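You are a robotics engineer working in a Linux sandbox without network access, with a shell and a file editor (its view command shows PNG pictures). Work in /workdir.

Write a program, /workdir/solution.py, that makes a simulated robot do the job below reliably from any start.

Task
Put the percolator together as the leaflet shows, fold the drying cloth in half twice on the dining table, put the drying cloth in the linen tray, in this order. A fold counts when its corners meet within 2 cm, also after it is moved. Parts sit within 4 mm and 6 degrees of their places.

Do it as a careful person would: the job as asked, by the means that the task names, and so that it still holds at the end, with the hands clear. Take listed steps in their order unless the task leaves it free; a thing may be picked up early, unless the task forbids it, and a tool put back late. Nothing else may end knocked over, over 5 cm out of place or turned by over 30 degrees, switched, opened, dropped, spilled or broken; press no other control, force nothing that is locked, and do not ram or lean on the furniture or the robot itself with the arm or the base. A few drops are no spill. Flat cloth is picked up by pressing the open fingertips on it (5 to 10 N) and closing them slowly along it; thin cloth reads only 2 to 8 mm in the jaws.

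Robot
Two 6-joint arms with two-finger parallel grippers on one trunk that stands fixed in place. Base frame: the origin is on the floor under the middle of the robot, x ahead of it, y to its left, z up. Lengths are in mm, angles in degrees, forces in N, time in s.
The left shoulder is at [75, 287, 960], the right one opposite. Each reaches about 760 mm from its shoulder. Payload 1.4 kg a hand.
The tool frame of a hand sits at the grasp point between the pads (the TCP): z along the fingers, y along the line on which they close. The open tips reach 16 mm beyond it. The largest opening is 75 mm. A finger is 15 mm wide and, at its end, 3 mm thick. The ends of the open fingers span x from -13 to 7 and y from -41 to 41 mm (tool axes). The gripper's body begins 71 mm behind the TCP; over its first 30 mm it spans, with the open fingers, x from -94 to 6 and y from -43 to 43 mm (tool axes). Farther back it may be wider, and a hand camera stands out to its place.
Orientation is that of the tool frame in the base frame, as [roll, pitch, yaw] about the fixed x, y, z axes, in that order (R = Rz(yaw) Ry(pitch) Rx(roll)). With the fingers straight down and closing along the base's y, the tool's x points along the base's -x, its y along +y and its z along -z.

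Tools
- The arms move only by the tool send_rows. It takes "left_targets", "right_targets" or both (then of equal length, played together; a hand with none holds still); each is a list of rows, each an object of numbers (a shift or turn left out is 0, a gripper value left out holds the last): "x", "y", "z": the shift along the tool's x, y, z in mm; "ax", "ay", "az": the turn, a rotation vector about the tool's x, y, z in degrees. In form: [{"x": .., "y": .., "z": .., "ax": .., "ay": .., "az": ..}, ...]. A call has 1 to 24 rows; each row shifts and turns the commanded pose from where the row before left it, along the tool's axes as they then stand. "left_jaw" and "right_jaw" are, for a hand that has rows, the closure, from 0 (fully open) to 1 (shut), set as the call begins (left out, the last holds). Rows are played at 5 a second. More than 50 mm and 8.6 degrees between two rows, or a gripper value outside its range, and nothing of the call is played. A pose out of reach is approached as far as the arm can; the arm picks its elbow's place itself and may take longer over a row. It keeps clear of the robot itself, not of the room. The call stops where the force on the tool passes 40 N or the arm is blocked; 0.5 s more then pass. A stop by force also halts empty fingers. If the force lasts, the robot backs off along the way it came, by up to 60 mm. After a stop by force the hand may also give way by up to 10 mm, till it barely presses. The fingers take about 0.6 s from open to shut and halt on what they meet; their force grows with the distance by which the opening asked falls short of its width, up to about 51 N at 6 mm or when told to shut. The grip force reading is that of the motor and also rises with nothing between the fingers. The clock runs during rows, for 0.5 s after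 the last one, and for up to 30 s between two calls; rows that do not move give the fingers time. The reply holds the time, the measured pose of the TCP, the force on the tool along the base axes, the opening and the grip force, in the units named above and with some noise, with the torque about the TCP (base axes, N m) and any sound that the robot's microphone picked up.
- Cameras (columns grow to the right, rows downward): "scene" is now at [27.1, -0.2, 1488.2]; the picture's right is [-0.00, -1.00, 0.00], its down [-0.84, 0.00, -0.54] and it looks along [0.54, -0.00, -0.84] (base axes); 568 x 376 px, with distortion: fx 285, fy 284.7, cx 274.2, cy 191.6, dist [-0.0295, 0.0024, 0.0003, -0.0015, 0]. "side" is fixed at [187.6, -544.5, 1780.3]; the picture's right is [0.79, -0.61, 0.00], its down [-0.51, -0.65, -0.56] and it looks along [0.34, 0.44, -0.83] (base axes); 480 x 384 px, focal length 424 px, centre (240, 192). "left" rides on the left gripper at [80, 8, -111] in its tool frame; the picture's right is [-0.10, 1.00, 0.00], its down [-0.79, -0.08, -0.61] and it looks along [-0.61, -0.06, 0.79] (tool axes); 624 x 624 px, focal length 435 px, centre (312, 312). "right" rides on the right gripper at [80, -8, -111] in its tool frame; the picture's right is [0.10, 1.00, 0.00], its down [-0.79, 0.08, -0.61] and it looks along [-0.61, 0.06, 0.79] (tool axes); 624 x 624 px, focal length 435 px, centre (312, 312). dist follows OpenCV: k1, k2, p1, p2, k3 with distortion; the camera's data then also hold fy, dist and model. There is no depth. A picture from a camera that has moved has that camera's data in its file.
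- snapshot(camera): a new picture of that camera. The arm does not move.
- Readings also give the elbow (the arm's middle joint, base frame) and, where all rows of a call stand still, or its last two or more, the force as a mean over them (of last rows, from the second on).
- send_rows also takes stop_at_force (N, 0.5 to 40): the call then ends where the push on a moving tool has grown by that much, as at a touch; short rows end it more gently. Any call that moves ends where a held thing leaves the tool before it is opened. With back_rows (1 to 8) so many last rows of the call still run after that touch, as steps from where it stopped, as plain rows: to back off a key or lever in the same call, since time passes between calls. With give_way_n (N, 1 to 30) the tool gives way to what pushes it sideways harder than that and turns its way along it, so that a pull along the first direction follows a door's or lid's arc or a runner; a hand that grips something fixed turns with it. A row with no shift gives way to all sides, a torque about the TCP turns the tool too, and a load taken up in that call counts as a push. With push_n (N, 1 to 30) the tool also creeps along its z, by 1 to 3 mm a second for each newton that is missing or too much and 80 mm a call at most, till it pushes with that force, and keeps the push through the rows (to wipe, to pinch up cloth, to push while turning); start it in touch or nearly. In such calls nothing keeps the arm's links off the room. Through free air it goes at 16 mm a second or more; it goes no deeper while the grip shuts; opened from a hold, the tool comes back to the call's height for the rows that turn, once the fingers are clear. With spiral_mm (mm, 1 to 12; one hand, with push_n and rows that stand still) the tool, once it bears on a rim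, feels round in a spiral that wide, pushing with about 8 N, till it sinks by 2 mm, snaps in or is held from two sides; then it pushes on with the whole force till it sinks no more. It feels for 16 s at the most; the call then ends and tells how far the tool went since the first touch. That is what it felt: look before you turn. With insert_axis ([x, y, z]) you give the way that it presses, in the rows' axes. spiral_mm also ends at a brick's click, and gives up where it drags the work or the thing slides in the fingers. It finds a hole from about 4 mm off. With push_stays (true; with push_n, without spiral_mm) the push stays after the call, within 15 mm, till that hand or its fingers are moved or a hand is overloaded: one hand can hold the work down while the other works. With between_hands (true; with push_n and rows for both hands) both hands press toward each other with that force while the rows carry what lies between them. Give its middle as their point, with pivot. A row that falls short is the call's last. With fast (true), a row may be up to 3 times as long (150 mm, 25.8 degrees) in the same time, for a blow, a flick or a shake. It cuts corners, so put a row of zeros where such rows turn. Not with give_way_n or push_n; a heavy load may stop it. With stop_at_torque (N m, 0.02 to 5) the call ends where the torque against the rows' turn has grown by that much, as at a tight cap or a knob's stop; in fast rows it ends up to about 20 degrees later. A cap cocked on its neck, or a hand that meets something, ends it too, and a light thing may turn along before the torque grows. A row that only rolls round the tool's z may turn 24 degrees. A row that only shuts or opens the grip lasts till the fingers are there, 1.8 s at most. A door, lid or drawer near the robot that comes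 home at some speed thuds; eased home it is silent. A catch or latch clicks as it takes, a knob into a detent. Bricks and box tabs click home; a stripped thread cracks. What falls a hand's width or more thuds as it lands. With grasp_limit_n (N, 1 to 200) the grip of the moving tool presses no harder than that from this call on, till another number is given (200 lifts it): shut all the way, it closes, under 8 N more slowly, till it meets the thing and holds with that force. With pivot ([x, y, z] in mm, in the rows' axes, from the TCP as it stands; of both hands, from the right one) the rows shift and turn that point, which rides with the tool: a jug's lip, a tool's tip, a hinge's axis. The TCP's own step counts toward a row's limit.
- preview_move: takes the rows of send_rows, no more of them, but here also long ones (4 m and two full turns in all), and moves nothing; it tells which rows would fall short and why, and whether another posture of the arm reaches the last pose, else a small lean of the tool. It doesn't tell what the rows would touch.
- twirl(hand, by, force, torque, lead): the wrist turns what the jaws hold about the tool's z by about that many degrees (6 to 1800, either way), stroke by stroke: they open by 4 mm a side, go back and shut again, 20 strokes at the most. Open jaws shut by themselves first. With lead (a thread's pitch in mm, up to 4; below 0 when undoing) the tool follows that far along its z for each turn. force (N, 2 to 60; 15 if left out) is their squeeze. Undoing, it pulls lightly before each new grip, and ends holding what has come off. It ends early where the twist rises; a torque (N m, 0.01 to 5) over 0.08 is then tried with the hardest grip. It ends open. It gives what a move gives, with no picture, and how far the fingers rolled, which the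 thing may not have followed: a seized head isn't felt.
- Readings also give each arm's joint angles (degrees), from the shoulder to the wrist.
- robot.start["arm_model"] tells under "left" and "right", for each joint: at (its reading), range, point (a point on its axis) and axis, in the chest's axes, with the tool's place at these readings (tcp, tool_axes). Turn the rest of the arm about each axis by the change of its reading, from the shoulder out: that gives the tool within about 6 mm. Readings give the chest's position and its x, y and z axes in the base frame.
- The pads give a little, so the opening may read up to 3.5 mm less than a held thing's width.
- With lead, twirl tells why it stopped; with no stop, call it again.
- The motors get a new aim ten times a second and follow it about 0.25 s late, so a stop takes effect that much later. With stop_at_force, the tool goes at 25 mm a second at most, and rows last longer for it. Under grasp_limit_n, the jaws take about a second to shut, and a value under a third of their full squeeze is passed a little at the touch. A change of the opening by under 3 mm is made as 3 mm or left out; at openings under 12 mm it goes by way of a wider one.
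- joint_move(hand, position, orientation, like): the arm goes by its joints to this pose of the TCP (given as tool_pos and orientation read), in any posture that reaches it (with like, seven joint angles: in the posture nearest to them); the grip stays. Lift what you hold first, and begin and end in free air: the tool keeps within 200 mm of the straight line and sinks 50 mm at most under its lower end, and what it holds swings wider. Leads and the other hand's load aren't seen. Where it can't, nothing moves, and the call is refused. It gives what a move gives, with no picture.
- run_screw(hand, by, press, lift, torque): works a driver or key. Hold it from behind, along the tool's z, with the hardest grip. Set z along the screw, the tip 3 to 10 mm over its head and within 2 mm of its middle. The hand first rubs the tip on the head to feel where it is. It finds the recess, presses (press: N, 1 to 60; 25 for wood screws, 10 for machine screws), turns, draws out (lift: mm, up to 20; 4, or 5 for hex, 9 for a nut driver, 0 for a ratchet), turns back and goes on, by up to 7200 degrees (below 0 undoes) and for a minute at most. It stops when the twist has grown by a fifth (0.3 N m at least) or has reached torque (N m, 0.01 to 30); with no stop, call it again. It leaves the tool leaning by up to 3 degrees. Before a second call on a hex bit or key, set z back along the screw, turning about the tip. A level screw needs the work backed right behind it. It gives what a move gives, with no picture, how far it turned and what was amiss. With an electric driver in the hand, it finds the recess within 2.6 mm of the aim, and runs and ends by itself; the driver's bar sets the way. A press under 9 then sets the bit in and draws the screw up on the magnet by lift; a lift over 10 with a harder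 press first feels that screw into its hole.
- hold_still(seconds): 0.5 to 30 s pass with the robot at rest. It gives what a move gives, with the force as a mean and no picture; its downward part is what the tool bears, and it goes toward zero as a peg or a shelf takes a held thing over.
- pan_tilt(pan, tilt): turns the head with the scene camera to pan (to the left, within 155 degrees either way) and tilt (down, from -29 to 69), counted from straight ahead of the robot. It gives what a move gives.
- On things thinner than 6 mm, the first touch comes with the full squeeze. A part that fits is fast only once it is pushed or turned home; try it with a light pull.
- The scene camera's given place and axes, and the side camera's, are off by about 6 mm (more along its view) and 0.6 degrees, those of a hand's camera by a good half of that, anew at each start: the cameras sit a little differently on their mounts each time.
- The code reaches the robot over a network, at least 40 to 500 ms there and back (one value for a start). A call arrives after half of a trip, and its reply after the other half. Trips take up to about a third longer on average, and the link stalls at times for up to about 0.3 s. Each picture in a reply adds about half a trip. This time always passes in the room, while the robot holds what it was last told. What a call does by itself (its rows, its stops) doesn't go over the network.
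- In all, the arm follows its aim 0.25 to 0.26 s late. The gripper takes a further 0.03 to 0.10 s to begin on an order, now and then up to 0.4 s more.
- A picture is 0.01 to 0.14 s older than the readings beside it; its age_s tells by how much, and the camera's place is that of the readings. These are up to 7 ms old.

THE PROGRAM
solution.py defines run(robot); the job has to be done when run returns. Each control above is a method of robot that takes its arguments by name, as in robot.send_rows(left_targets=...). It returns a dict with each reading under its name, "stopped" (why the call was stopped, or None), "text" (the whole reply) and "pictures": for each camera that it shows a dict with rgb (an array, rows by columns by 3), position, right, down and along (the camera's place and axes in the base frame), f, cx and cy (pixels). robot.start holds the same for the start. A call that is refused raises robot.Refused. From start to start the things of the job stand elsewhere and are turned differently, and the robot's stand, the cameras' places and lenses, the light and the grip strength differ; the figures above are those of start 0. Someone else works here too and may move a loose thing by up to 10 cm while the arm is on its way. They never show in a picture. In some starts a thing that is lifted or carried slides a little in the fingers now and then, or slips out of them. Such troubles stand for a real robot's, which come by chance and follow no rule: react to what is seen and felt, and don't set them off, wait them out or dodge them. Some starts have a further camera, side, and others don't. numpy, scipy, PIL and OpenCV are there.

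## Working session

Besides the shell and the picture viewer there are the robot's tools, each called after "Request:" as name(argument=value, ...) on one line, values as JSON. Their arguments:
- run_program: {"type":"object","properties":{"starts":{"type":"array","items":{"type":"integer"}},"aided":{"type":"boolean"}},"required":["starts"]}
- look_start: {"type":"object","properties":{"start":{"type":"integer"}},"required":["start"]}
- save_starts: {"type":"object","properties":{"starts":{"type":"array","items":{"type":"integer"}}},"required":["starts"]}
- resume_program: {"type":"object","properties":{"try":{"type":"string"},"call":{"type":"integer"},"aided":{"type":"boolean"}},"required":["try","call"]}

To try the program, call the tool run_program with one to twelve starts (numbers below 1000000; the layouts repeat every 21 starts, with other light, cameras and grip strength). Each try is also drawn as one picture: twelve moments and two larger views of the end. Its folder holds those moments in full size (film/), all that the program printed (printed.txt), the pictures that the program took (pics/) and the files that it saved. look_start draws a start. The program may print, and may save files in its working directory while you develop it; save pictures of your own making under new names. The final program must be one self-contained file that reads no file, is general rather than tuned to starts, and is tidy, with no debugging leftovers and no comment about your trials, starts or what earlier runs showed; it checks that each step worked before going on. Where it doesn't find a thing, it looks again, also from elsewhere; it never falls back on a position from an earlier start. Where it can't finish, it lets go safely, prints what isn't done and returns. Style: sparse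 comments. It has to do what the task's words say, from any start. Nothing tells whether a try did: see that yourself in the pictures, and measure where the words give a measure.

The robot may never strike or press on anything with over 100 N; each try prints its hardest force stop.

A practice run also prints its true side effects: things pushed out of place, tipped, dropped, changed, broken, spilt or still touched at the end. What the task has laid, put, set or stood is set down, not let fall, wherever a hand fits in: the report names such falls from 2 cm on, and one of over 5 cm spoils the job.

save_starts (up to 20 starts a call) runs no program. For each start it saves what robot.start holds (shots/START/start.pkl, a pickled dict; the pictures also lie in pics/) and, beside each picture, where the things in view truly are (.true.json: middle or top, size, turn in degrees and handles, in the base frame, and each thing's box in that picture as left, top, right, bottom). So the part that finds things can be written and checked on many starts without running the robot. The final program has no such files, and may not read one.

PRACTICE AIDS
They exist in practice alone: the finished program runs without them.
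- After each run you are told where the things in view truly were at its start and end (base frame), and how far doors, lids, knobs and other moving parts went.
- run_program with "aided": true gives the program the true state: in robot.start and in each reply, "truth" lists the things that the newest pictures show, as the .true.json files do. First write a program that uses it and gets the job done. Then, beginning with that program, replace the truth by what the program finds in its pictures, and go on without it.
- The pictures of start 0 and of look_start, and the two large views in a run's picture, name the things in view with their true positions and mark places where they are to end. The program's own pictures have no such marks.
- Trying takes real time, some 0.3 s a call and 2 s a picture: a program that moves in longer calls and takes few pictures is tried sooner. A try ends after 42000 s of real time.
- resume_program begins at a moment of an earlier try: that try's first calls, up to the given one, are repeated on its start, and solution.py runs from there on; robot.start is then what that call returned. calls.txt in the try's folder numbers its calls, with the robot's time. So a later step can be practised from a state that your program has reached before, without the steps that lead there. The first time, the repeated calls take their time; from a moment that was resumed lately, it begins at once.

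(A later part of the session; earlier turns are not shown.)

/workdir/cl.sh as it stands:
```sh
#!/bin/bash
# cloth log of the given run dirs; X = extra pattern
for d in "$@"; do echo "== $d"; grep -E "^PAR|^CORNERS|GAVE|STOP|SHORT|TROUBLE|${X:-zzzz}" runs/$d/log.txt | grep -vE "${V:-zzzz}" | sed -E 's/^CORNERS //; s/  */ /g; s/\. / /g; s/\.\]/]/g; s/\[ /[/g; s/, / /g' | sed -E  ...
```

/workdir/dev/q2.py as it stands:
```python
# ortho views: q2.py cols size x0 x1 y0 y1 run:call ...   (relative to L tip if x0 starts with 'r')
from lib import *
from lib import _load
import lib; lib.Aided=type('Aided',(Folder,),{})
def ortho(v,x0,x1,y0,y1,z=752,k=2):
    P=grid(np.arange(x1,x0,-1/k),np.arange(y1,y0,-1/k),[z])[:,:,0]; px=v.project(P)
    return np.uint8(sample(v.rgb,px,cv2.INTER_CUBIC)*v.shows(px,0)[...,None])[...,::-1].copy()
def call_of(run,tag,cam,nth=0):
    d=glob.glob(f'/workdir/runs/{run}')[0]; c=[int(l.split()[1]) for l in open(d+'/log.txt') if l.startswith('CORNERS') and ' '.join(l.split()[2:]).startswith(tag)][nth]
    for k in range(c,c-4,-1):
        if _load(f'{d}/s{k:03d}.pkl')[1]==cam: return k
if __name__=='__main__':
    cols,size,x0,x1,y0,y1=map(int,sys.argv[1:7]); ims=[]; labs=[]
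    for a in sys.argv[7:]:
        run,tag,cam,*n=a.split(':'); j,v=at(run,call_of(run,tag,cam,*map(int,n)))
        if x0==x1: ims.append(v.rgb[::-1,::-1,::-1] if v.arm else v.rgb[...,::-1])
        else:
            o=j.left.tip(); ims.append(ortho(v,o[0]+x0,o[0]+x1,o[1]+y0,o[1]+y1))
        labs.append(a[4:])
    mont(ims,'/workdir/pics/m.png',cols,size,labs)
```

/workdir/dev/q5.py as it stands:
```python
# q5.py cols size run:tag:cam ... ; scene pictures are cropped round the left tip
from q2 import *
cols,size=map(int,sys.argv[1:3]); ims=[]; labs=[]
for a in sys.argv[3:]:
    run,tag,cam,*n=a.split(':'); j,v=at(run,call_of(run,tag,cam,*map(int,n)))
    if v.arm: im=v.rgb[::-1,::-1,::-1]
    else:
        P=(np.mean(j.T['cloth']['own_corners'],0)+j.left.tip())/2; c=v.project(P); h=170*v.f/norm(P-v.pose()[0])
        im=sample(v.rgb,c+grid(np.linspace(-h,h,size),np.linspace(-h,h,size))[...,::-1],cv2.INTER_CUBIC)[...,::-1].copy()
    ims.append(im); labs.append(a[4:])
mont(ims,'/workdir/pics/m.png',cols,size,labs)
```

Request:
run_program(starts=[73,76,79,69,66,82], aided=true)

```text
start 73: the program ran to its end; ended at 242 s after 157 calls; force stops 0; side effects: none; picture: runs/099_start73/film.png
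truly, at the start (base frame, mm): coffee pot middle [439.0, -165.0, 807.0], turned 0.0 degrees; pump stem middle [533.0, -307.0, 815.0], turned -88.0 degrees; copper spring middle [610.0, -173.0, 760.0], turned -75.0 degrees; coffee filter cup middle [391.0, -300.0, 770.0], turned 173.0 degrees; spreader plate middle [302.0, -123.0, 757.0], turned -76.0 degrees; coffee pot lid middle [706.0, -254.0, 773.0], turned 8.0 degrees; amber knob middle [279.0, -277.0, 765.0], turned -35.0 degrees; drying cloth middle [429.0, 120.0, 751.0], its own corners [[288.0, -89.0, 751.0], [569.0, -82.0, 751.0], [564.0, 321.0, 751.0], [283.0, 313.0, 751.0]], 100% lying open; dining table top [521.0, 130.0, 750.0], turned -90.0 degrees; linen tray top [520.0, 511.0, 757.0], turned -93.0 degrees
truly, at the end (base frame, mm): coffee pot middle [439.0, -165.0, 807.0], turned 0.0 degrees; pump stem middle [533.0, -307.0, 815.0], turned -88.0 degrees; copper spring middle [610.0, -173.0, 760.0], turned -75.0 degrees; coffee filter cup middle [391.0, -300.0, 770.0], turned 173.0 degrees; spreader plate middle [302.0, -123.0, 757.0], turned -76.0 degrees; coffee pot lid middle [706.0, -254.0, 773.0], turned 8.0 degrees; amber knob middle [279.0, -277.0, 765.0], turned -35.0 degrees; drying cloth middle [455.0, 550.0, 772.0], its own corners [[546.0, 600.0, 758.0], [542.0, 604.0, 763.0], [548.0, 601.0, 765.0], [538.0, 607.0, 770.0]], 20% lying open; dining table top [521.0, 130.0, 750.0], turned -90.0 degrees; linen tray top [520.0, 511.0, 757.0], turned -93.0 degrees; linen tray middle [520.0, 511.0, 765.0], turned -93.0 degrees; leaflet middle [693.0, 163.0, 883.0], turned -86.0 degrees

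start 76: the program ran to its end; ended at 249 s after 147 calls; force stops 0; side effects: none; picture: runs/099_start76/film.png
truly, at the start (base frame, mm): coffee pot middle [439.0, -365.0, 807.0], turned 0.0 degrees; pump stem middle [422.0, -497.0, 815.0], turned -149.0 degrees; copper spring middle [591.0, -331.0, 760.0], turned -139.0 degrees; coffee filter cup middle [297.0, -524.0, 770.0], turned -81.0 degrees; spreader plate middle [298.0, -348.0, 757.0], turned -81.0 degrees; coffee pot lid middle [688.0, -450.0, 773.0], turned 131.0 degrees; amber knob middle [305.0, -447.0, 765.0], turned 81.0 degrees; drying cloth middle [438.0, -80.0, 751.0], its own corners [[284.0, -280.0, 751.0], [564.0, -290.0, 751.0], [586.0, 112.0, 751.0], [304.0, 122.0, 751.0]], 100% lying open; dining table top [521.0, -70.0, 750.0], turned -90.0 degrees; linen tray top [467.0, 276.0, 757.0], turned -96.0 degrees; linen tray middle [467.0, 276.0, 765.0], turned -96.0 degrees
truly, at the end (base frame, mm): coffee pot middle [439.0, -365.0, 807.0], turned 0.0 degrees; pump stem middle [508.0, -506.0, 815.0], turned -149.0 degrees; copper spring middle [591.0, -331.0, 760.0], turned -139.0 degrees; coffee filter cup middle [297.0, -524.0, 770.0], turned -81.0 degrees; spreader plate middle [298.0, -348.0, 757.0], turned -81.0 degrees; coffee pot lid middle [688.0, -450.0, 773.0], turned 131.0 degrees; amber knob middle [305.0, -447.0, 765.0], turned 81.0 degrees; drying cloth middle [403.0, 312.0, 772.0], its own corners [[486.0, 336.0, 758.0], [486.0, 341.0, 759.0], [506.0, 363.0, 759.0], [490.0, 367.0, 768.0]], 21% lying open; dining table top [521.0, -70.0, 750.0], turned -90.0 degrees; linen tray top [467.0, 276.0, 757.0], turned -96.0 degrees; linen tray middle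 [467.0, 276.0, 765.0], turned -96.0 degrees

start 79: the program ran to its end; ended at 254 s after 154 calls; force stops 0; side effects: none; picture: runs/099_start79/film.png
truly, at the start (base frame, mm): coffee pot middle [496.0, -295.0, 807.0], turned 9.0 degrees; pump stem middle [468.0, -444.0, 815.0], turned -78.0 degrees; copper spring middle [665.0, -277.0, 760.0], turned 85.0 degrees; coffee filter cup middle [365.0, -463.0, 770.0], turned -82.0 degrees; spreader plate middle [346.0, -265.0, 757.0], turned -80.0 degrees; coffee pot lid middle [767.0, -355.0, 773.0], turned -67.0 degrees; amber knob middle [342.0, -349.0, 765.0], turned 96.0 degrees; drying cloth middle [505.0, -23.0, 751.0], its own corners [[378.0, -241.0, 751.0], [657.0, -215.0, 751.0], [626.0, 186.0, 751.0], [346.0, 160.0, 751.0]], 100% lying open; dining table top [571.0, -20.0, 750.0], turned -90.0 degrees; linen tray top [510.0, 322.0, 757.0], turned -92.0 degrees; linen tray middle [510.0, 322.0, 765.0], turned -92.0 degrees
truly, at the end (base frame, mm): coffee pot middle [496.0, -295.0, 807.0], turned 9.0 degrees; pump stem middle [468.0, -444.0, 815.0], turned -78.0 degrees; copper spring middle [665.0, -277.0, 760.0], turned 85.0 degrees; coffee filter cup middle [365.0, -463.0, 770.0], turned -82.0 degrees; spreader plate middle [346.0, -265.0, 757.0], turned -80.0 degrees; coffee pot lid middle [767.0, -355.0, 773.0], turned -67.0 degrees; amber knob middle [342.0, -349.0, 765.0], turned 96.0 degrees; drying cloth middle [505.0, 325.0, 764.0], its own corners [[630.0, 325.0, 758.0], [614.0, 342.0, 759.0], [614.0, 343.0, 761.0], [607.0, 364.0, 761.0]], 27% lying open; dining table top [571.0, -20.0, 750.0], turned -90.0 degrees; linen tray top [510.0, 322.0, 757.0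], turned -92.0 degrees; linen tray middle [510.0, 322.0, 765.0], turned -92.0 degrees

start 69: the program ran to its end; ended at 187 s after 119 calls; force stops 0; side effects: none; picture: runs/099_start69/film.png
truly, at the start (base frame, mm): coffee pot middle [487.0, -236.0, 807.0], turned 3.0 degrees; pump stem middle [512.0, -406.0, 815.0], turned 93.0 degrees; copper spring middle [496.0, -329.0, 760.0], turned 169.0 degrees; coffee filter cup middle [375.0, -390.0, 770.0], turned 106.0 degrees; spreader plate middle [342.0, -212.0, 757.0], turned 168.0 degrees; coffee pot lid middle [645.0, -381.0, 773.0], turned 155.0 degrees; amber knob middle [322.0, -305.0, 765.0], turned 36.0 degrees; drying cloth middle [475.0, 41.0, 751.0], its own corners [[326.0, -164.0, 751.0], [608.0, -166.0, 751.0], [617.0, 237.0, 751.0], [335.0, 239.0, 751.0]], 100% lying open; dining table top [571.0, 30.0, 750.0], turned -90.0 degrees; linen tray top [556.0, 380.0, 757.0], turned -96.0 degrees
truly, at the end (base frame, mm): coffee pot middle [487.0, -236.0, 807.0], turned 3.0 degrees; pump stem middle [512.0, -406.0, 815.0], turned 93.0 degrees; copper spring middle [496.0, -329.0, 760.0], turned 169.0 degrees; coffee filter cup middle [375.0, -390.0, 770.0], turned 106.0 degrees; spreader plate middle [342.0, -212.0, 757.0], turned 168.0 degrees; coffee pot lid middle [645.0, -381.0, 773.0], turned 155.0 degrees; amber knob middle [322.0, -305.0, 765.0], turned 36.0 degrees; drying cloth middle [552.0, 384.0, 762.0], its own corners [[668.0, 413.0, 758.0], [657.0, 421.0, 760.0], [656.0, 418.0, 761.0], [655.0, 422.0, 763.0]], 27% lying open; dining table top [571.0, 30.0, 750.0], turned -90.0 degrees; linen tray top [556.0, 380.0, 757.0], turned -96.0 degrees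; linen tray middle [556.0, 380.0, 765.0], turned -96.0 degrees

start 66: the program ran to its end; ended at 202 s after 124 calls; force stops 0; side effects: none; picture: runs/099_start66/film.png
truly, at the start (base frame, mm): coffee pot middle [438.0, -211.0, 807.0], turned -1.0 degrees; pump stem middle [419.0, -343.0, 815.0], turned 17.0 degrees; copper spring middle [367.0, -132.0, 760.0], turned 58.0 degrees; coffee filter cup middle [307.0, -347.0, 770.0], turned -134.0 degrees; spreader plate middle [263.0, -163.0, 757.0], turned 56.0 degrees; coffee pot lid middle [620.0, -271.0, 773.0], turned -24.0 degrees; amber knob middle [297.0, -271.0, 765.0], turned -108.0 degrees; drying cloth middle [425.0, 91.0, 751.0], its own corners [[276.0, -114.0, 751.0], [558.0, -116.0, 751.0], [567.0, 287.0, 751.0], [285.0, 289.0, 751.0]], 100% lying open; dining table top [521.0, 80.0, 750.0], turned -90.0 degrees; linen tray top [541.0, 474.0, 757.0], turned -89.0 degrees
truly, at the end (base frame, mm): coffee pot middle [438.0, -211.0, 807.0], turned -1.0 degrees; pump stem middle [419.0, -343.0, 815.0], turned 17.0 degrees; copper spring middle [367.0, -132.0, 760.0], turned 58.0 degrees; coffee filter cup middle [307.0, -347.0, 770.0], turned -134.0 degrees; spreader plate middle [263.0, -163.0, 757.0], turned 56.0 degrees; coffee pot lid middle [620.0, -271.0, 773.0], turned -24.0 degrees; amber knob middle [297.0, -271.0, 765.0], turned -108.0 degrees; drying cloth middle [510.0, 487.0, 764.0], its own corners [[622.0, 521.0, 758.0], [609.0, 530.0, 760.0], [622.0, 525.0, 760.0], [604.0, 539.0, 762.0]], 26% lying open; dining table top [521.0, 80.0, 750.0], turned -90.0 degrees; linen tray top [541.0, 474.0, 757.0], turned -89.0 degrees; linen tray middle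 [541.0, 474.0, 765.0], turned -89.0 degrees

start 82: the program ran to its end; ended at 217 s after 120 calls; force stops 0; side effects: none; picture: runs/099_start82/film.png
truly, at the start (base frame, mm): coffee pot middle [526.0, -344.0, 807.0], turned 17.0 degrees; pump stem middle [431.0, -492.0, 815.0], turned 76.0 degrees; copper spring middle [631.0, -187.0, 760.0], turned 167.0 degrees; coffee filter cup middle [322.0, -528.0, 770.0], turned -69.0 degrees; spreader plate middle [339.0, -305.0, 757.0], turned -98.0 degrees; coffee pot lid middle [626.0, -494.0, 773.0], turned -91.0 degrees; amber knob middle [329.0, -422.0, 765.0], turned -71.0 degrees; drying cloth middle [458.0, -64.0, 751.0], its own corners [[320.0, -275.0, 751.0], [601.0, -264.0, 751.0], [590.0, 139.0, 751.0], [309.0, 127.0, 751.0]], 100% lying open; dining table top [571.0, -70.0, 750.0], turned -90.0 degrees; linen tray top [527.0, 277.0, 757.0], turned -95.0 degrees; linen tray middle [527.0, 277.0, 765.0], turned -95.0 degrees
truly, at the end (base frame, mm): coffee pot middle [526.0, -344.0, 807.0], turned 17.0 degrees; pump stem middle [431.0, -492.0, 815.0], turned 76.0 degrees; copper spring middle [631.0, -187.0, 760.0], turned 167.0 degrees; coffee filter cup middle [322.0, -528.0, 770.0], turned -69.0 degrees; spreader plate middle [339.0, -305.0, 757.0], turned -98.0 degrees; coffee pot lid middle [626.0, -494.0, 773.0], turned -91.0 degrees; amber knob middle [329.0, -422.0, 765.0], turned -71.0 degrees; drying cloth middle [520.0, 289.0, 762.0], its own corners [[632.0, 313.0, 758.0], [621.0, 322.0, 760.0], [632.0, 320.0, 761.0], [630.0, 323.0, 762.0]], 28% lying open; dining table top [571.0, -70.0, 750.0], turned -90.0 degrees; linen tray top [527.0, 277.0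, 757.0], turned -95.0 degrees; linen tray middle [527.0, 277.0, 765.0], turned -95.0 degrees
```

```bash
cd /workdir && X="^pinch|^pressed|^ closing|^held|^length|^in tray|^lying|  at" W=190 ./cl.sh 099_start73 099_start76 099_start79
```

```text
== 099_start73
PAR 10 {'back': 10}
pinch left 156.0 0.0 0.0 50.0 0.0
pinch right 156.0 0.0 -10.0 16.14 5.0
pressed [-1.14 2.16 -2.44] [-1.5 0.9 7.8] tilt 0.4 [1.2 2.8 0.45] [0.1 0 10.8] tilt 0.2
 closing [0.7 2.62 -2.39] [0.3 0.3 8.6] tilt -0.1 [-1.25 1.83 0.57] [0 0.6 10.2] tilt 0.5
 closing [0.46 1.11 -2.5 ] [0.3 0.5 8 ] tilt -0.0 [-1.71 0.95 0.47] [-0.9 -0.1 11.8] tilt 0.4
pinched [0.1 1.2 -2.56] 2.2 [-0.44 1.12 0.47] 2.2
50 pinched spread 472 O [537 -92 1] rel [[-237 -8 0] [-1 401 0] [-240 394 0]] 43 [-239 -7 0]
60 strip spread 407 O [469 -59 3] rel [[-1 -7 -2] [-5 400 0] [-7 395 -2]] 43 [-2 -5 -2]
66 turned spread 149 O [436 56 3] rel [[-3 -6 -2] [-3 119 80] [0 114 80]] 43 [3 -5 0]
lying [435.89 57.36 750 ] 84.38 hang [3.79 -83.56 -101.53]
75 held spread 193 O [436 58 3] rel [[-3 -7 -2] [9 131 119] [9 133 130]] 43 [0 2 11]
held [26 0 -17] 2.7 [22.6 12.07 -14.05] [24.04 1.71 -18.01]
84 left off spread 25 O [436 58 3] rel [[-3 -8 -2] [-5 -1 15] [-4 -3 22]] 43 [1 -2 7]
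89 folded spread 9 O [434 56 3] rel [[-3 -8 -2] [-2 -2 1] [-1 -7 2]] 43 [1 -5 1]
length -2.61 190.59 [-126.5 -3.88] 84.06
100 scooped spread 10 O [434 56 3] rel [[-3 -9 -2] [-3 -2 1] [-1 -7 4]] 43 [2 -5 3]
 at [4.81 2.18 0.33] [0.8 0.2 1.4] [-40.38 38.92 6.7 ] [-0.7 -1.4 8.2]
107 gripped spread 10 O [434 56 3] rel [[-3 -9 -2] [-3 -2 1] [-1 -7 4]] 43 [2 -5 3]
TROUBLE the fingers do not hold the cloth
117 folded spread 21 O [446 108 3] rel [[-4 -8 -2] [-2 -2 1] [8 8 3]] 43 [10 10 2]
length -14.95 149.48 [-143.06 -3.25] 83.26
TROUBLE the corners of the cloth do not meet
120 folded spread 21 O [446 108 3] rel [[-4 -8 -2] [-2 -2 1] [8 8 3]] 43 [10 10 2]
length -14.1 178.51 [-128.04 -3.28] 83.49
131 scooped spread 21 O [446 107 3] rel [[-4 -7 -2] [-3 -1 1] [7 9 5]] 43 [10 10 4]
 at [2.61 2.3 0.01] [0.1 0.5 0.5] [-39.89 39.83 5.67] [-0.5 -1.6 6.4]
STOP stopped in row 2 (left hand): the held thing left the tool; the commanded pose is now the measured one
138 gripped spread 20 O [448 109 3] rel [[-4 -7 -2] [-3 -2 1] [8 8 2]] 43 [11 10 1]
143 lifted spread 16 O [459 131 2] rel [[-4 -8 -1] [-3 -2 1] [3 6 3]] 43 [6 8 2]
145 to 25 -50 spread 18 O [560 325 5] rel [[-1 -8 -4] [-1 -2 0] [0 6 8]] 43 [1 8 8]
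147 to 20 0 spread 37 O [588 351 29] rel [[-13 7 -28] [0 -4 1] [2 1 5]] 43 [2 5 4]
149 to -10 38 spread 12 O [617 421 9] rel [[-2 -8 -1] [2 -4 3] [1 2 4]] 43 [-1 6 1]
151 to -47 55 spread 11 O [615 474 10] rel [[0 -8 -2] [2 -4 2] [1 2 3]] 43 [-1 6 1]
157 RESULT spread 16 O [534 595 13] rel [[4 -4 -5] [6 -3 2] [-4 3 7]] 43 [-10 6 5]
in tray [11.43 89.46 14 ] 822.0
== 099_start76
PAR 13 {'back': 10}
pinch left 156.0 -5.0 0.0 43.28 4.0
pinch right 156.0 0.0 -10.0 19.78 5.0
pressed [-0.9 2.06 -2.04] [1 -0.2 10.5] tilt 0.5 [0.75 1.57 1.36] [0.2 0.9 13.2] tilt 0.2
 closing [-1.28 1.41 -1.94] [0.4 1 10.9] tilt 0.3 [-0.69 -0.08 1.25] [-0.9 1.4 12.7] tilt 0.4
 closing [-1.65 0.94 -1.96] [-1.3 0.1 10.2] tilt 0.3 [-0.78 -0.17 1.27] [-0.3 1.1 13.1] tilt 0.3
pinched [-5.26 -1.12 -1.36] 2.5 [-0.31 -0.45 1.33] 2.2
59 pinched spread 466 O [545 -287 1] rel [[-241 1 0] [-3 402 0] [-203 403 0]] 43 [-200 1 0]
69 strip spread 406 O [473 -246 2] rel [[-7 -5 -1] [-48 399 0] [-56 394 -1]] 43 [-8 -5 -1]
75 turned spread 155 O [427 -126 2] rel [[-7 -3 -1] [-32 90 120] [-13 106 99]] 43 [19 16 -21]
lying [426.91 -122.9 750 ] 81.91 hang [-29.56 -84.75 -68.42]
84 held spread 193 O [429 -121 2] rel [[-8 -4 -1] [-29 113 145] [-8 132 136]] 43 [21 19 -9]
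held [7.5 0 3 ] 2.5 [-4.2 3.53 -57.34] [3.43 -0.05 -28.84]
96 held spread 210 O [427 -121 2] rel [[-7 -4 -1] [4 119 153] [20 138 152]] 43 [16 19 -1]
held [16 0 -35.5] 2.5 [21.75 7.71 -41.89] [26.98 -1.35 -19.33]
106 left off spread 45 O [430 -124 2] rel [[-8 -4 -1] [1 -7 43] [12 7 32]] 43 [11 14 -11]
111 folded spread 31 O [430 -125 1] rel [[-8 -3 0] [18 -17 0] [23 0 2]] 43 [5 17 2]
length -18.74 180.24 [-166.6 0.1] 93.74
122 scooped spread 31 O [430 -124 1] rel [[-8 -4 0] [18 -17 0] [23 0 2]] 43 [5 17 2]
 at [4.44 -4.82 1.27] [0.2 0.5 1.3] [-39.6 39.15 7.09] [-0.7 0.5 6.7]
129 gripped spread 34 O [430 -124 1] rel [[-8 -4 0] [22 -13 0] [25 2 6]] 43 [3 15 6]
133 lifted spread 32 O [436 -97 1] rel [[-8 -4 0] [22 -14 0] [24 1 2]] 43 [2 15 2]
135 to 25 -50 spread 31 O [469 68 1] rel [[-7 -4 0] [23 -12 0] [23 4 2]] 43 [0 16 2]
137 to 20 0 spread 32 O [516 104 1] rel [[-7 -4 0] [24 -12 0] [24 3 3]] 43 [0 15 3]
139 to -10 38 spread 31 O [542 138 18] rel [[-4 3 -9] [26 -4 -6] [22 5 8]] 43 [-4 9 14]
141 to -47 55 spread 33 O [558 207 9] rel [[-3 -5 -1] [28 5 -1] [19 16 1]] 43 [-9 11 2]
147 RESULT spread 34 O [488 336 9] rel [[0 -5 -1] [20 22 0] [4 26 9]] 43 [-16 4 9]
in tray [15.6 77.74 11 ] 830.0
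== 099_start79
PAR 16 {'back': 10}
pinch left 156.0 0.0 0.0 39.72 0.0
pinch right 156.0 0.0 -10.0 14.16 5.0
pressed [-3.05 2.44 -2.92] [-0.4 0.2 8.5] tilt 0.7 [-0.82 0.78 -0.12] [0.7 -0.5 10.4] tilt 0.5
 closing [-0.25 1.53 -3.27] [-0.3 0.1 7.9] tilt 0.1 [-0.52 0.09 -0.23] [0.4 0.7 10.7] tilt 0.6
 closing [-0.03 1.55 -2.87] [1.8 0.3 8 ] tilt 0.2 [-0.51 -0.01 -0.23] [-0.2 -0.2 11.3] tilt 0.6
pinched [-0.33 0.42 -3.07] 2.1 [0.04 -0.22 -0.19] 2.1
51 pinched spread 472 O [636 -209 1] rel [[-235 -25 0] [-32 401 0] [-269 376 0]] 43 [-237 -25 0]
61 strip spread 402 O [497 -175 3] rel [[-2 -6 -2] [-6 396 0] [-13 395 -2]] 43 [-7 -1 -2]
67 turned spread 145 O [459 -56 3] rel [[-2 -7 -2] [-6 117 74] [-3 110 76]] 43 [3 -7 2]
lying [458.76 -56.58 750 ] 85.07 hang [-0.38 -81.77 -100.64]
76 held spread 191 O [459 -53 3] rel [[-2 -9 -2] [12 132 126] [8 128 129]] 43 [-4 -4 3]
held [26 0 -18.5] 2.7 [26.85 1.88 -12.31] [25.48 1.7 -18.56]
85 left off spread 26 O [459 -54 3] rel [[-3 -9 -2] [-3 0 18] [-5 -3 23]] 43 [-2 -3 5]
90 folded spread 10 O [458 -56 3] rel [[-3 -9 -2] [-2 -3 0] [1 -6 2]] 43 [3 -3 2]
length -8.14 180.75 [-166.8 -41.79] 85.51
101 scooped spread 13 O [457 -56 3] rel [[-3 -10 -2] [0 -4 2] [8 -5 2]] 43 [8 -1 0]
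 at [4.03 -3.21 -0.7 ] [-0.5 0.7 0.5] [-40.72 38.01 5.03] [0 -0.7 4.9]
108 gripped spread 13 O [457 -56 3] rel [[-3 -10 -2] [0 -4 2] [8 -5 2]] 43 [8 -1 0]
TROUBLE the fingers do not hold the cloth
118 folded spread 18 O [428 -75 3] rel [[-5 -8 -2] [0 -3 1] [11 -1 2]] 43 [11 2 1]
length -6.77 179.43 [-146.58 -3.5 ] 77.4
129 scooped spread 18 O [428 -75 3] rel [[-5 -8 -2] [0 -2 1] [11 -1 3]] 43 [11 1 2]
 at [7.52 -1.34 -0.39] [-0.4 0 2.1] [-40.98 39.31 6.81] [0 -1.4 7.8]
136 gripped spread 18 O [428 -75 3] rel [[-5 -8 -2] [0 -2 1] [11 -1 4]] 43 [11 1 3]
140 lifted spread 35 O [418 -74 3] rel [[-9 -11 -2] [1 -1 1] [19 9 3]] 43 [18 10 2]
142 to 25 -50 spread 44 O [501 113 3] rel [[-10 -19 -2] [1 1 1] [17 16 3]] 43 [16 15 2]
144 to 20 0 spread 49 O [560 151 4] rel [[-8 -22 -3] [2 2 1] [18 19 -1]] 43 [16 17 -2]
146 to -10 38 spread 50 O [597 199 21] rel [[1 -16 -19] [0 0 2] [11 16 18]] 43 [11 16 16]
148 to -47 55 spread 45 O [612 268 9] rel [[8 -22 -1] [0 1 2] [4 23 2]] 43 [4 22 0]
154 RESULT spread 45 O [613 347 9] rel [[16 -17 -1] [0 1 2] [-7 22 2]] 43 [-7 21 0]
in tray [105.03 15.7 9.75] 794.0
```

```bash
cd /workdir && X="^pinch|^pressed|^held|^length|^in tray|^lying|  at" W=170 ./cl.sh 099_start69 099_start66 099_start82
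```

```text
== 099_start69
PAR 6 {}
pinch left 156.0 0.0 0.0 39.93 0.0
pinch right 156.0 0.0 -10.0 12.38 5.0
pressed [-2.39 3.3 -3.11] [-1.5 -0.6 9.2] tilt 0.9 [0.37 1.19 2 ] [0.9 0.3 12.4] tilt 0.1
pinched [0.98 1.73 -3.62] 2.0 [-2.05 -0.29 1.83] 2.0
45 pinched spread 472 O [583 -168 1] rel [[-236 1 0] [15 401 0] [-224 403 0]] 43 [-239 2 0]
55 strip spread 405 O [502 -119 3] rel [[-3 -8 -2] [3 397 0] [1 394 -2]] 43 [-2 -3 -2]
61 turned spread 151 O [467 -1 3] rel [[-3 -8 -2] [-1 121 76] [3 115 76]] 43 [4 -6 0]
lying [467.98 -0.77 750 ] 85.38 hang [2.1 -80.34 -101.88]
70 held spread 199 O [467 1 3] rel [[-4 -9 -2] [8 134 114] [7 139 131]] 43 [-1 5 17]
held [26 0 -16.5] 2.4 [21.41 11.16 -9.76] [22.18 -5.81 -14.88]
79 left off spread 33 O [467 1 3] rel [[-4 -9 -2] [-6 2 15] [-5 5 28]] 43 [1 3 13]
84 folded spread 10 O [467 1 3] rel [[-4 -9 -2] [-3 1 1] [-3 -5 5]] 43 [0 -6 4]
length -2.3 186.99 [-126.15 -3.91] 84.52
94 scooped spread 11 O [467 1 3] rel [[-4 -9 -2] [-4 1 2] [-3 -5 6]] 43 [1 -6 4]
 at [6.12 7.3 0.89] [1.1 2.9 2 ] [-41.16 38.45 5.6 ] [-1.8 -1.5 7.8]
101 gripped spread 10 O [467 1 3] rel [[-4 -9 -2] [-4 1 1] [-1 -3 4]] 43 [3 -4 3]
105 lifted spread 20 O [470 15 2] rel [[-6 -12 -1] [-3 2 2] [0 6 4]] 43 [3 4 2]
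107 to 25 -50 spread 22 O [589 183 3] rel [[-2 -14 -2] [-3 1 3] [-4 6 7]] 43 [-1 5 4]
109 to 20 0 spread 19 O [644 226 2] rel [[0 -14 -1] [-3 1 3] [-2 4 5]] 43 [1 3 2]
111 to -10 38 spread 18 O [660 262 34] rel [[1 -12 -6] [-3 1 2] [0 4 3]] 43 [3 3 1]
113 to -47 55 spread 15 O [666 339 10] rel [[6 -12 -2] [-2 -2 1] [-1 1 2]] 43 [1 3 1]
119 RESULT spread 17 O [658 420 10] rel [[11 -8 -2] [-1 -3 1] [-2 1 3]] 43 [-1 4 2]
in tray [98.7 44.14 10.5 ] 778.0
== 099_start66
PAR 3 {}
pinch left 156.0 0.0 0.0 50.0 0.0
pinch right 156.0 0.0 -5.0 17.57 2.5
pressed [-0.06 2.29 -2.02] [-1.6 0.8 10.1] tilt 0.5 [0.47 1.08 0.11] [0.6 0.4 11.2] tilt 0.3
pinched [1.62 0.67 -2.14] 2.1 [1.46 -0.58 1.17] 3.1
47 pinched spread 471 O [521 -119 1] rel [[-234 1 0] [16 400 0] [-223 404 0]] 43 [-239 4 0]
57 strip spread 409 O [461 -100 3] rel [[-6 -9 -2] [5 400 0] [1 393 -2]] 43 [-4 -7 -2]
63 turned spread 147 O [432 17 3] rel [[-7 -8 -2] [-2 116 77] [1 114 74]] 43 [3 -2 -3]
lying [432.35 15.44 750 ] 83.73 hang [-0.03 -81.95 -101.54]
74 held spread 194 O [432 20 3] rel [[-7 -11 -2] [12 132 125] [11 133 126]] 43 [-1 1 1]
held [21 0 -12.5] 2.4 [22.34 2.77 -13.59] [21.25 1.45 -13.81]
83 left off spread 24 O [431 19 3] rel [[-7 -11 -2] [-2 -7 21] [-2 -6 21]] 43 [0 1 0]
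88 folded spread 14 O [431 19 3] rel [[-7 -12 -2] [-3 -12 -1] [0 -10 2]] 43 [3 2 3]
length -6.47 183.31 [-144.02 -4.09] 85.28
98 scooped spread 14 O [431 19 3] rel [[-7 -12 -2] [-2 -11 -1] [0 -10 2]] 43 [2 1 3]
 at [9.88 12.75 2.52] [1.1 4.7 4.4] [-40 38.44 7 ] [-1.1 -1.1 9.1]
105 gripped spread 14 O [431 19 3] rel [[-7 -12 -2] [-2 -11 -1] [2 -8 3]] 43 [4 3 4]
110 lifted spread 21 O [431 29 3] rel [[-8 -12 -2] [-3 -11 0] [5 4 4]] 43 [8 15 4]
112 to 25 -50 spread 22 O [585 273 2] rel [[-5 -14 -1] [0 -12 0] [2 6 4]] 43 [2 18 4]
114 to 20 0 spread 21 O [634 323 2] rel [[-2 -15 -1] [2 -13 0] [2 5 4]] 43 [0 18 4]
116 to -10 38 spread 26 O [644 361 32] rel [[0 -8 -16] [3 -12 -5] [2 6 6]] 43 [-1 18 11]
118 to -47 55 spread 22 O [642 429 10] rel [[6 -14 -2] [8 -13 0] [1 7 2]] 43 [-7 20 2]
124 RESULT spread 26 O [601 527 10] rel [[13 -9 -2] [13 -5 0] [-5 9 2]] 43 [-18 14 2]
in tray [71.54 49.99 10 ] 799.0
== 099_start82
PAR 19 {}
pinch left 156.0 -5.0 0.0 42.35 4.0
pinch right 156.0 0.0 0.0 12.44 0.0
pressed [-0.72 1.92 -2.34] [0 0.7 12.2] tilt 0.3 [0.09 2.32 -0.5 ] [1.4 0.9 12.1] tilt 0.2
pinched [0.94 0.37 -2.41] 2.0 [0.37 0.41 -0.5 ] 2.0
44 pinched spread 470 O [574 -271 1] rel [[-236 -10 0] [-11 403 0] [-248 391 0]] 43 [-237 -12 0]
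54 strip spread 409 O [517 -236 3] rel [[-7 -9 -2] [-6 400 0] [-5 392 -2]] 43 [1 -8 -2]
60 turned spread 162 O [487 -129 3] rel [[-8 -9 -2] [-14 133 75] [-9 122 75]] 43 [5 -11 0]
lying [486.14 -129.48 750 ] 85.55 hang [-2.8 -77.97 -102.48]
71 held spread 191 O [485 -122 3] rel [[-7 -12 -2] [10 133 121] [7 128 126]] 43 [-3 -5 5]
held [18.5 0 -11.5] 2.5 [21 4.57 -6.58] [21.38 3.08 -14.11]
80 left off spread 24 O [485 -124 3] rel [[-7 -12 -2] [0 -7 14] [-3 -12 20]] 43 [-3 -5 6]
85 folded spread 15 O [485 -124 3] rel [[-7 -12 -2] [1 -10 1] [2 -15 2]] 43 [1 -5 1]
length -5.2 185.34 [-146.5 -3.69] 87.39
95 scooped spread 16 O [485 -124 3] rel [[-7 -12 -2] [1 -10 1] [2 -15 6]] 43 [1 -5 5]
 at [3.52 5.28 1.27] [-1.9 2.1 1.7] [-40.54 39.07 7.69] [-0.7 0.4 7.4]
102 gripped spread 14 O [485 -124 3] rel [[-7 -12 -2] [1 -10 2] [3 -12 6]] 43 [2 -2 4]
106 lifted spread 15 O [488 -107 3] rel [[-8 -13 -2] [1 -9 1] [2 -6 3]] 43 [1 3 2]
108 to 25 -50 spread 15 O [543 80 2] rel [[-6 -14 -1] [2 -9 0] [1 -3 4]] 43 [-1 6 4]
110 to 20 0 spread 15 O [589 118 2] rel [[-5 -14 -1] [3 -8 -1] [3 -5 2]] 43 [0 3 3]
112 to -10 38 spread 17 O [611 159 34] rel [[-2 -13 -10] [5 -10 -1] [5 -7 2]] 43 [0 3 3]
114 to -47 55 spread 15 O [626 235 10] rel [[5 -14 -2] [9 -8 0] [7 -5 2]] 43 [-2 3 2]
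120 RESULT spread 14 O [618 317 10] rel [[11 -9 -2] [11 -2 1] [9 1 2]] 43 [-2 3 1]
in tray [93.37 45.94 10.25] 784.0
```

```bash
cd /workdir && for s in 73 76 79 69 66 82; do echo $s $(grep -E "^CORNERS [0-9]+ (gripped|lifted|to)" runs/099_start$s/log.txt | sed -E 's/.* L (\[[^]]*\]) ([0-9.]+) R.*/\2/'); done; cd dev; python3 q5.py 6 320 099_start{73,76,79,69,66,82}:folded:left 099_start{73,76,79,69,66,82}:scooped:left 099_start{73,76,79,69,66,82}:gripped:left 099_start{73,76,79,69,66,82}:RESULT:left
```

```text
73 11.5 4.1 4.1 4.1 4.1 4.1 4.1
76 3.6 3.6 3.6 3.6 3.6 3.6
79 0.0 4.0 4.0 4.0 3.8 3.8 3.8
69 3.7 3.7 3.7 3.7 3.7 3.7
66 5.6 5.6 5.2 5.2 5.6 5.6
82 4.0 4.0 4.0 4.0 4.0 4.0
```

View /workdir/pics/m.png

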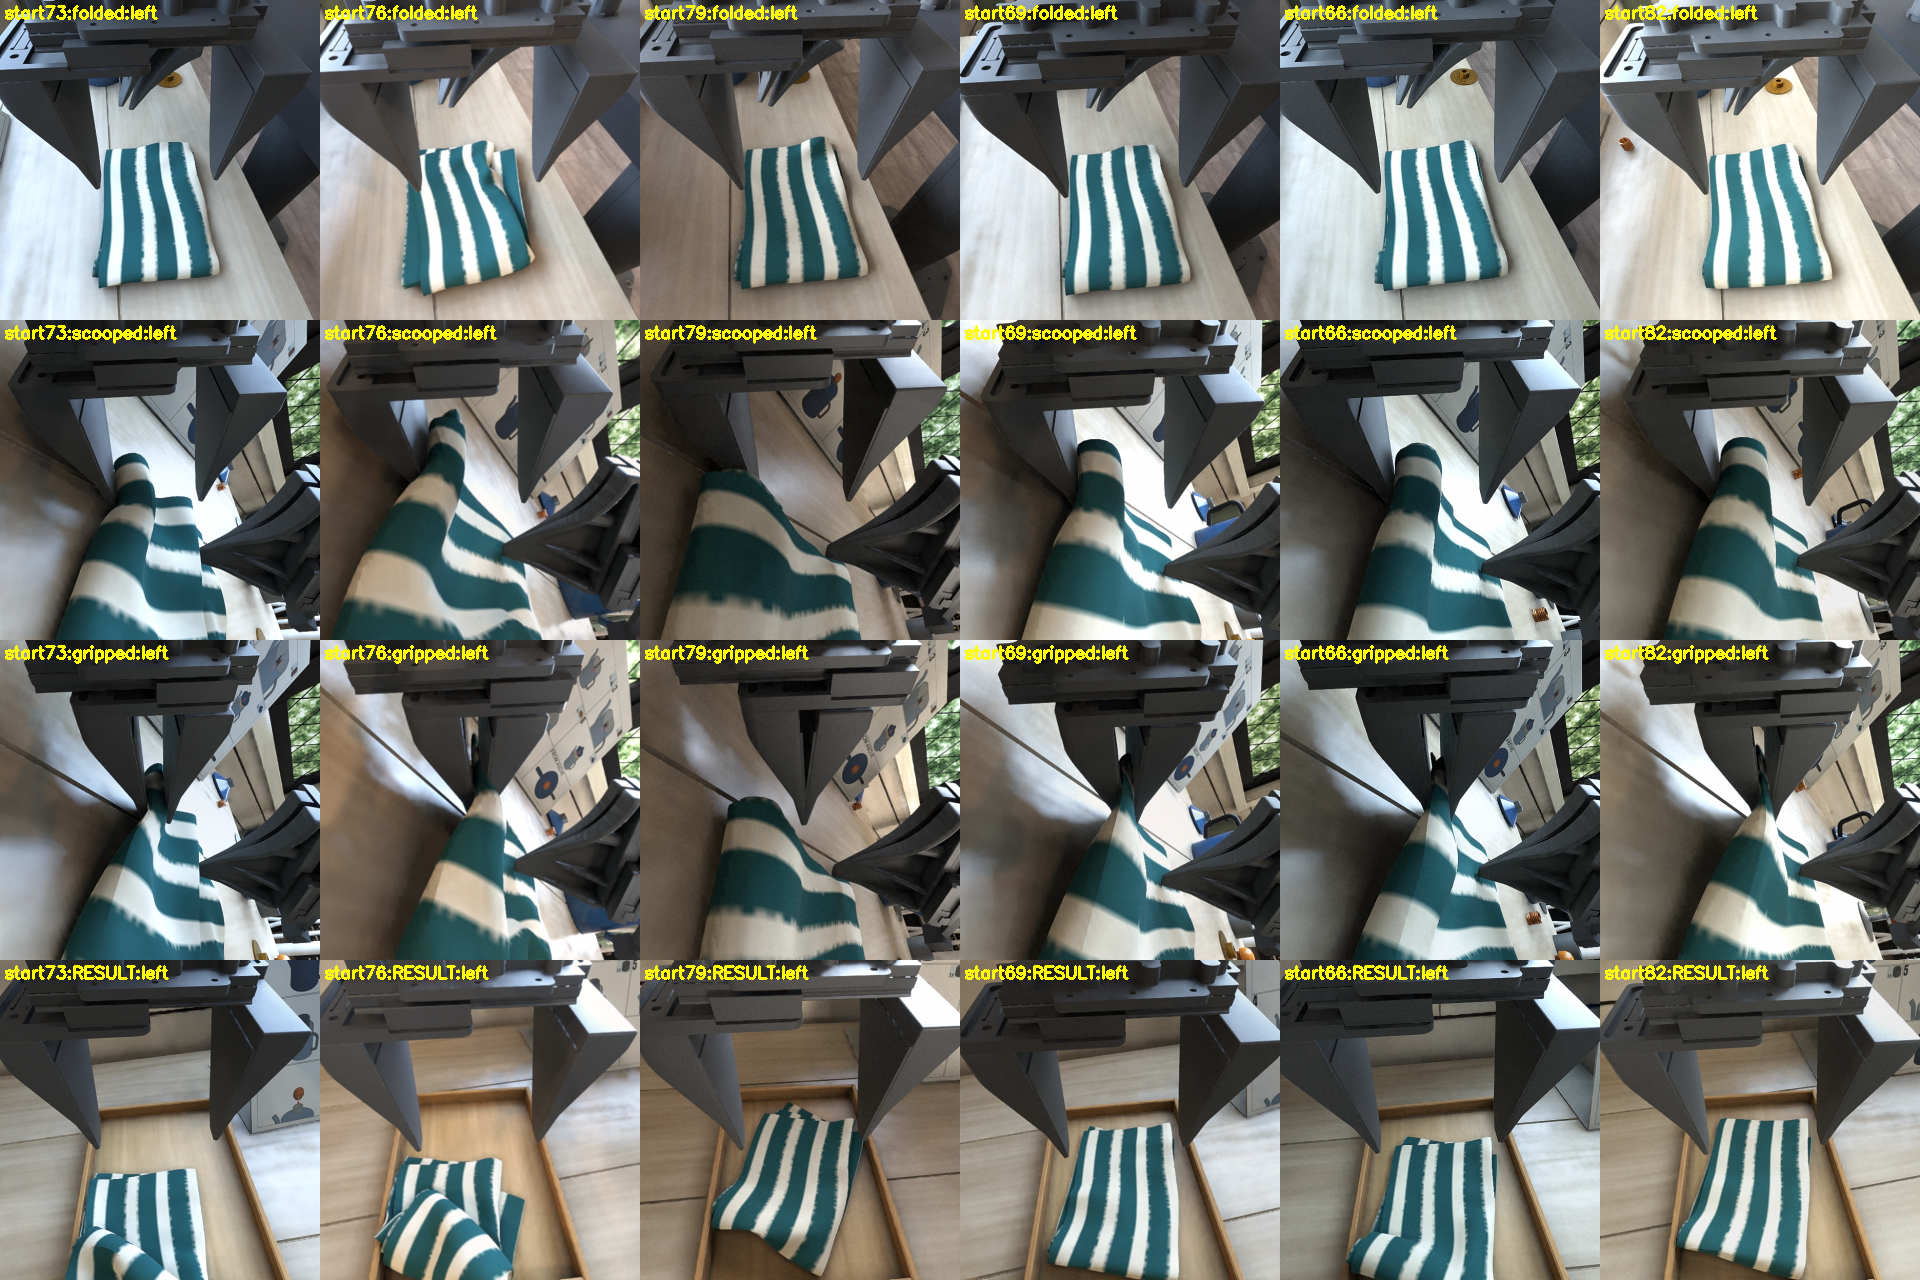

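```bash
cd /workdir/dev; python3 q5.py 4 480 099_start76:pinched:left 099_start76:pinched:right 099_start76:strip:left 099_start73:pinched:left 099_start73:scooped:left:1 099_start73:gripped:left:1 099_start79:scooped:left:1 099_start79:gripped:left:1 099_start79:folded:left:1 099_start79:lifted:scene "099_start79:to 25:scene" 099_start66:pinched:right; grep -E "^  cloth|^cloth" ../runs/099_start76/log.txt
```

```text
cloth 3069 447.9006652832031 -83.04446411132812 403.60693359375 255.33815002441406 0.6 [435.51 -89.21  -0.05]
  cloth left 1.0 0.0 [435.28 -88.87] -2.93
  cloth left 1.0 0.0 [436.15 -88.79] -2.9
  cloth right 1.0 0.0 [436.14 -88.79] -2.86
  cloth left 1.0 0.0 [436.74 -88.65] -2.87
  cloth right 1.0 0.0 [436.78 -88.52] -2.85
```

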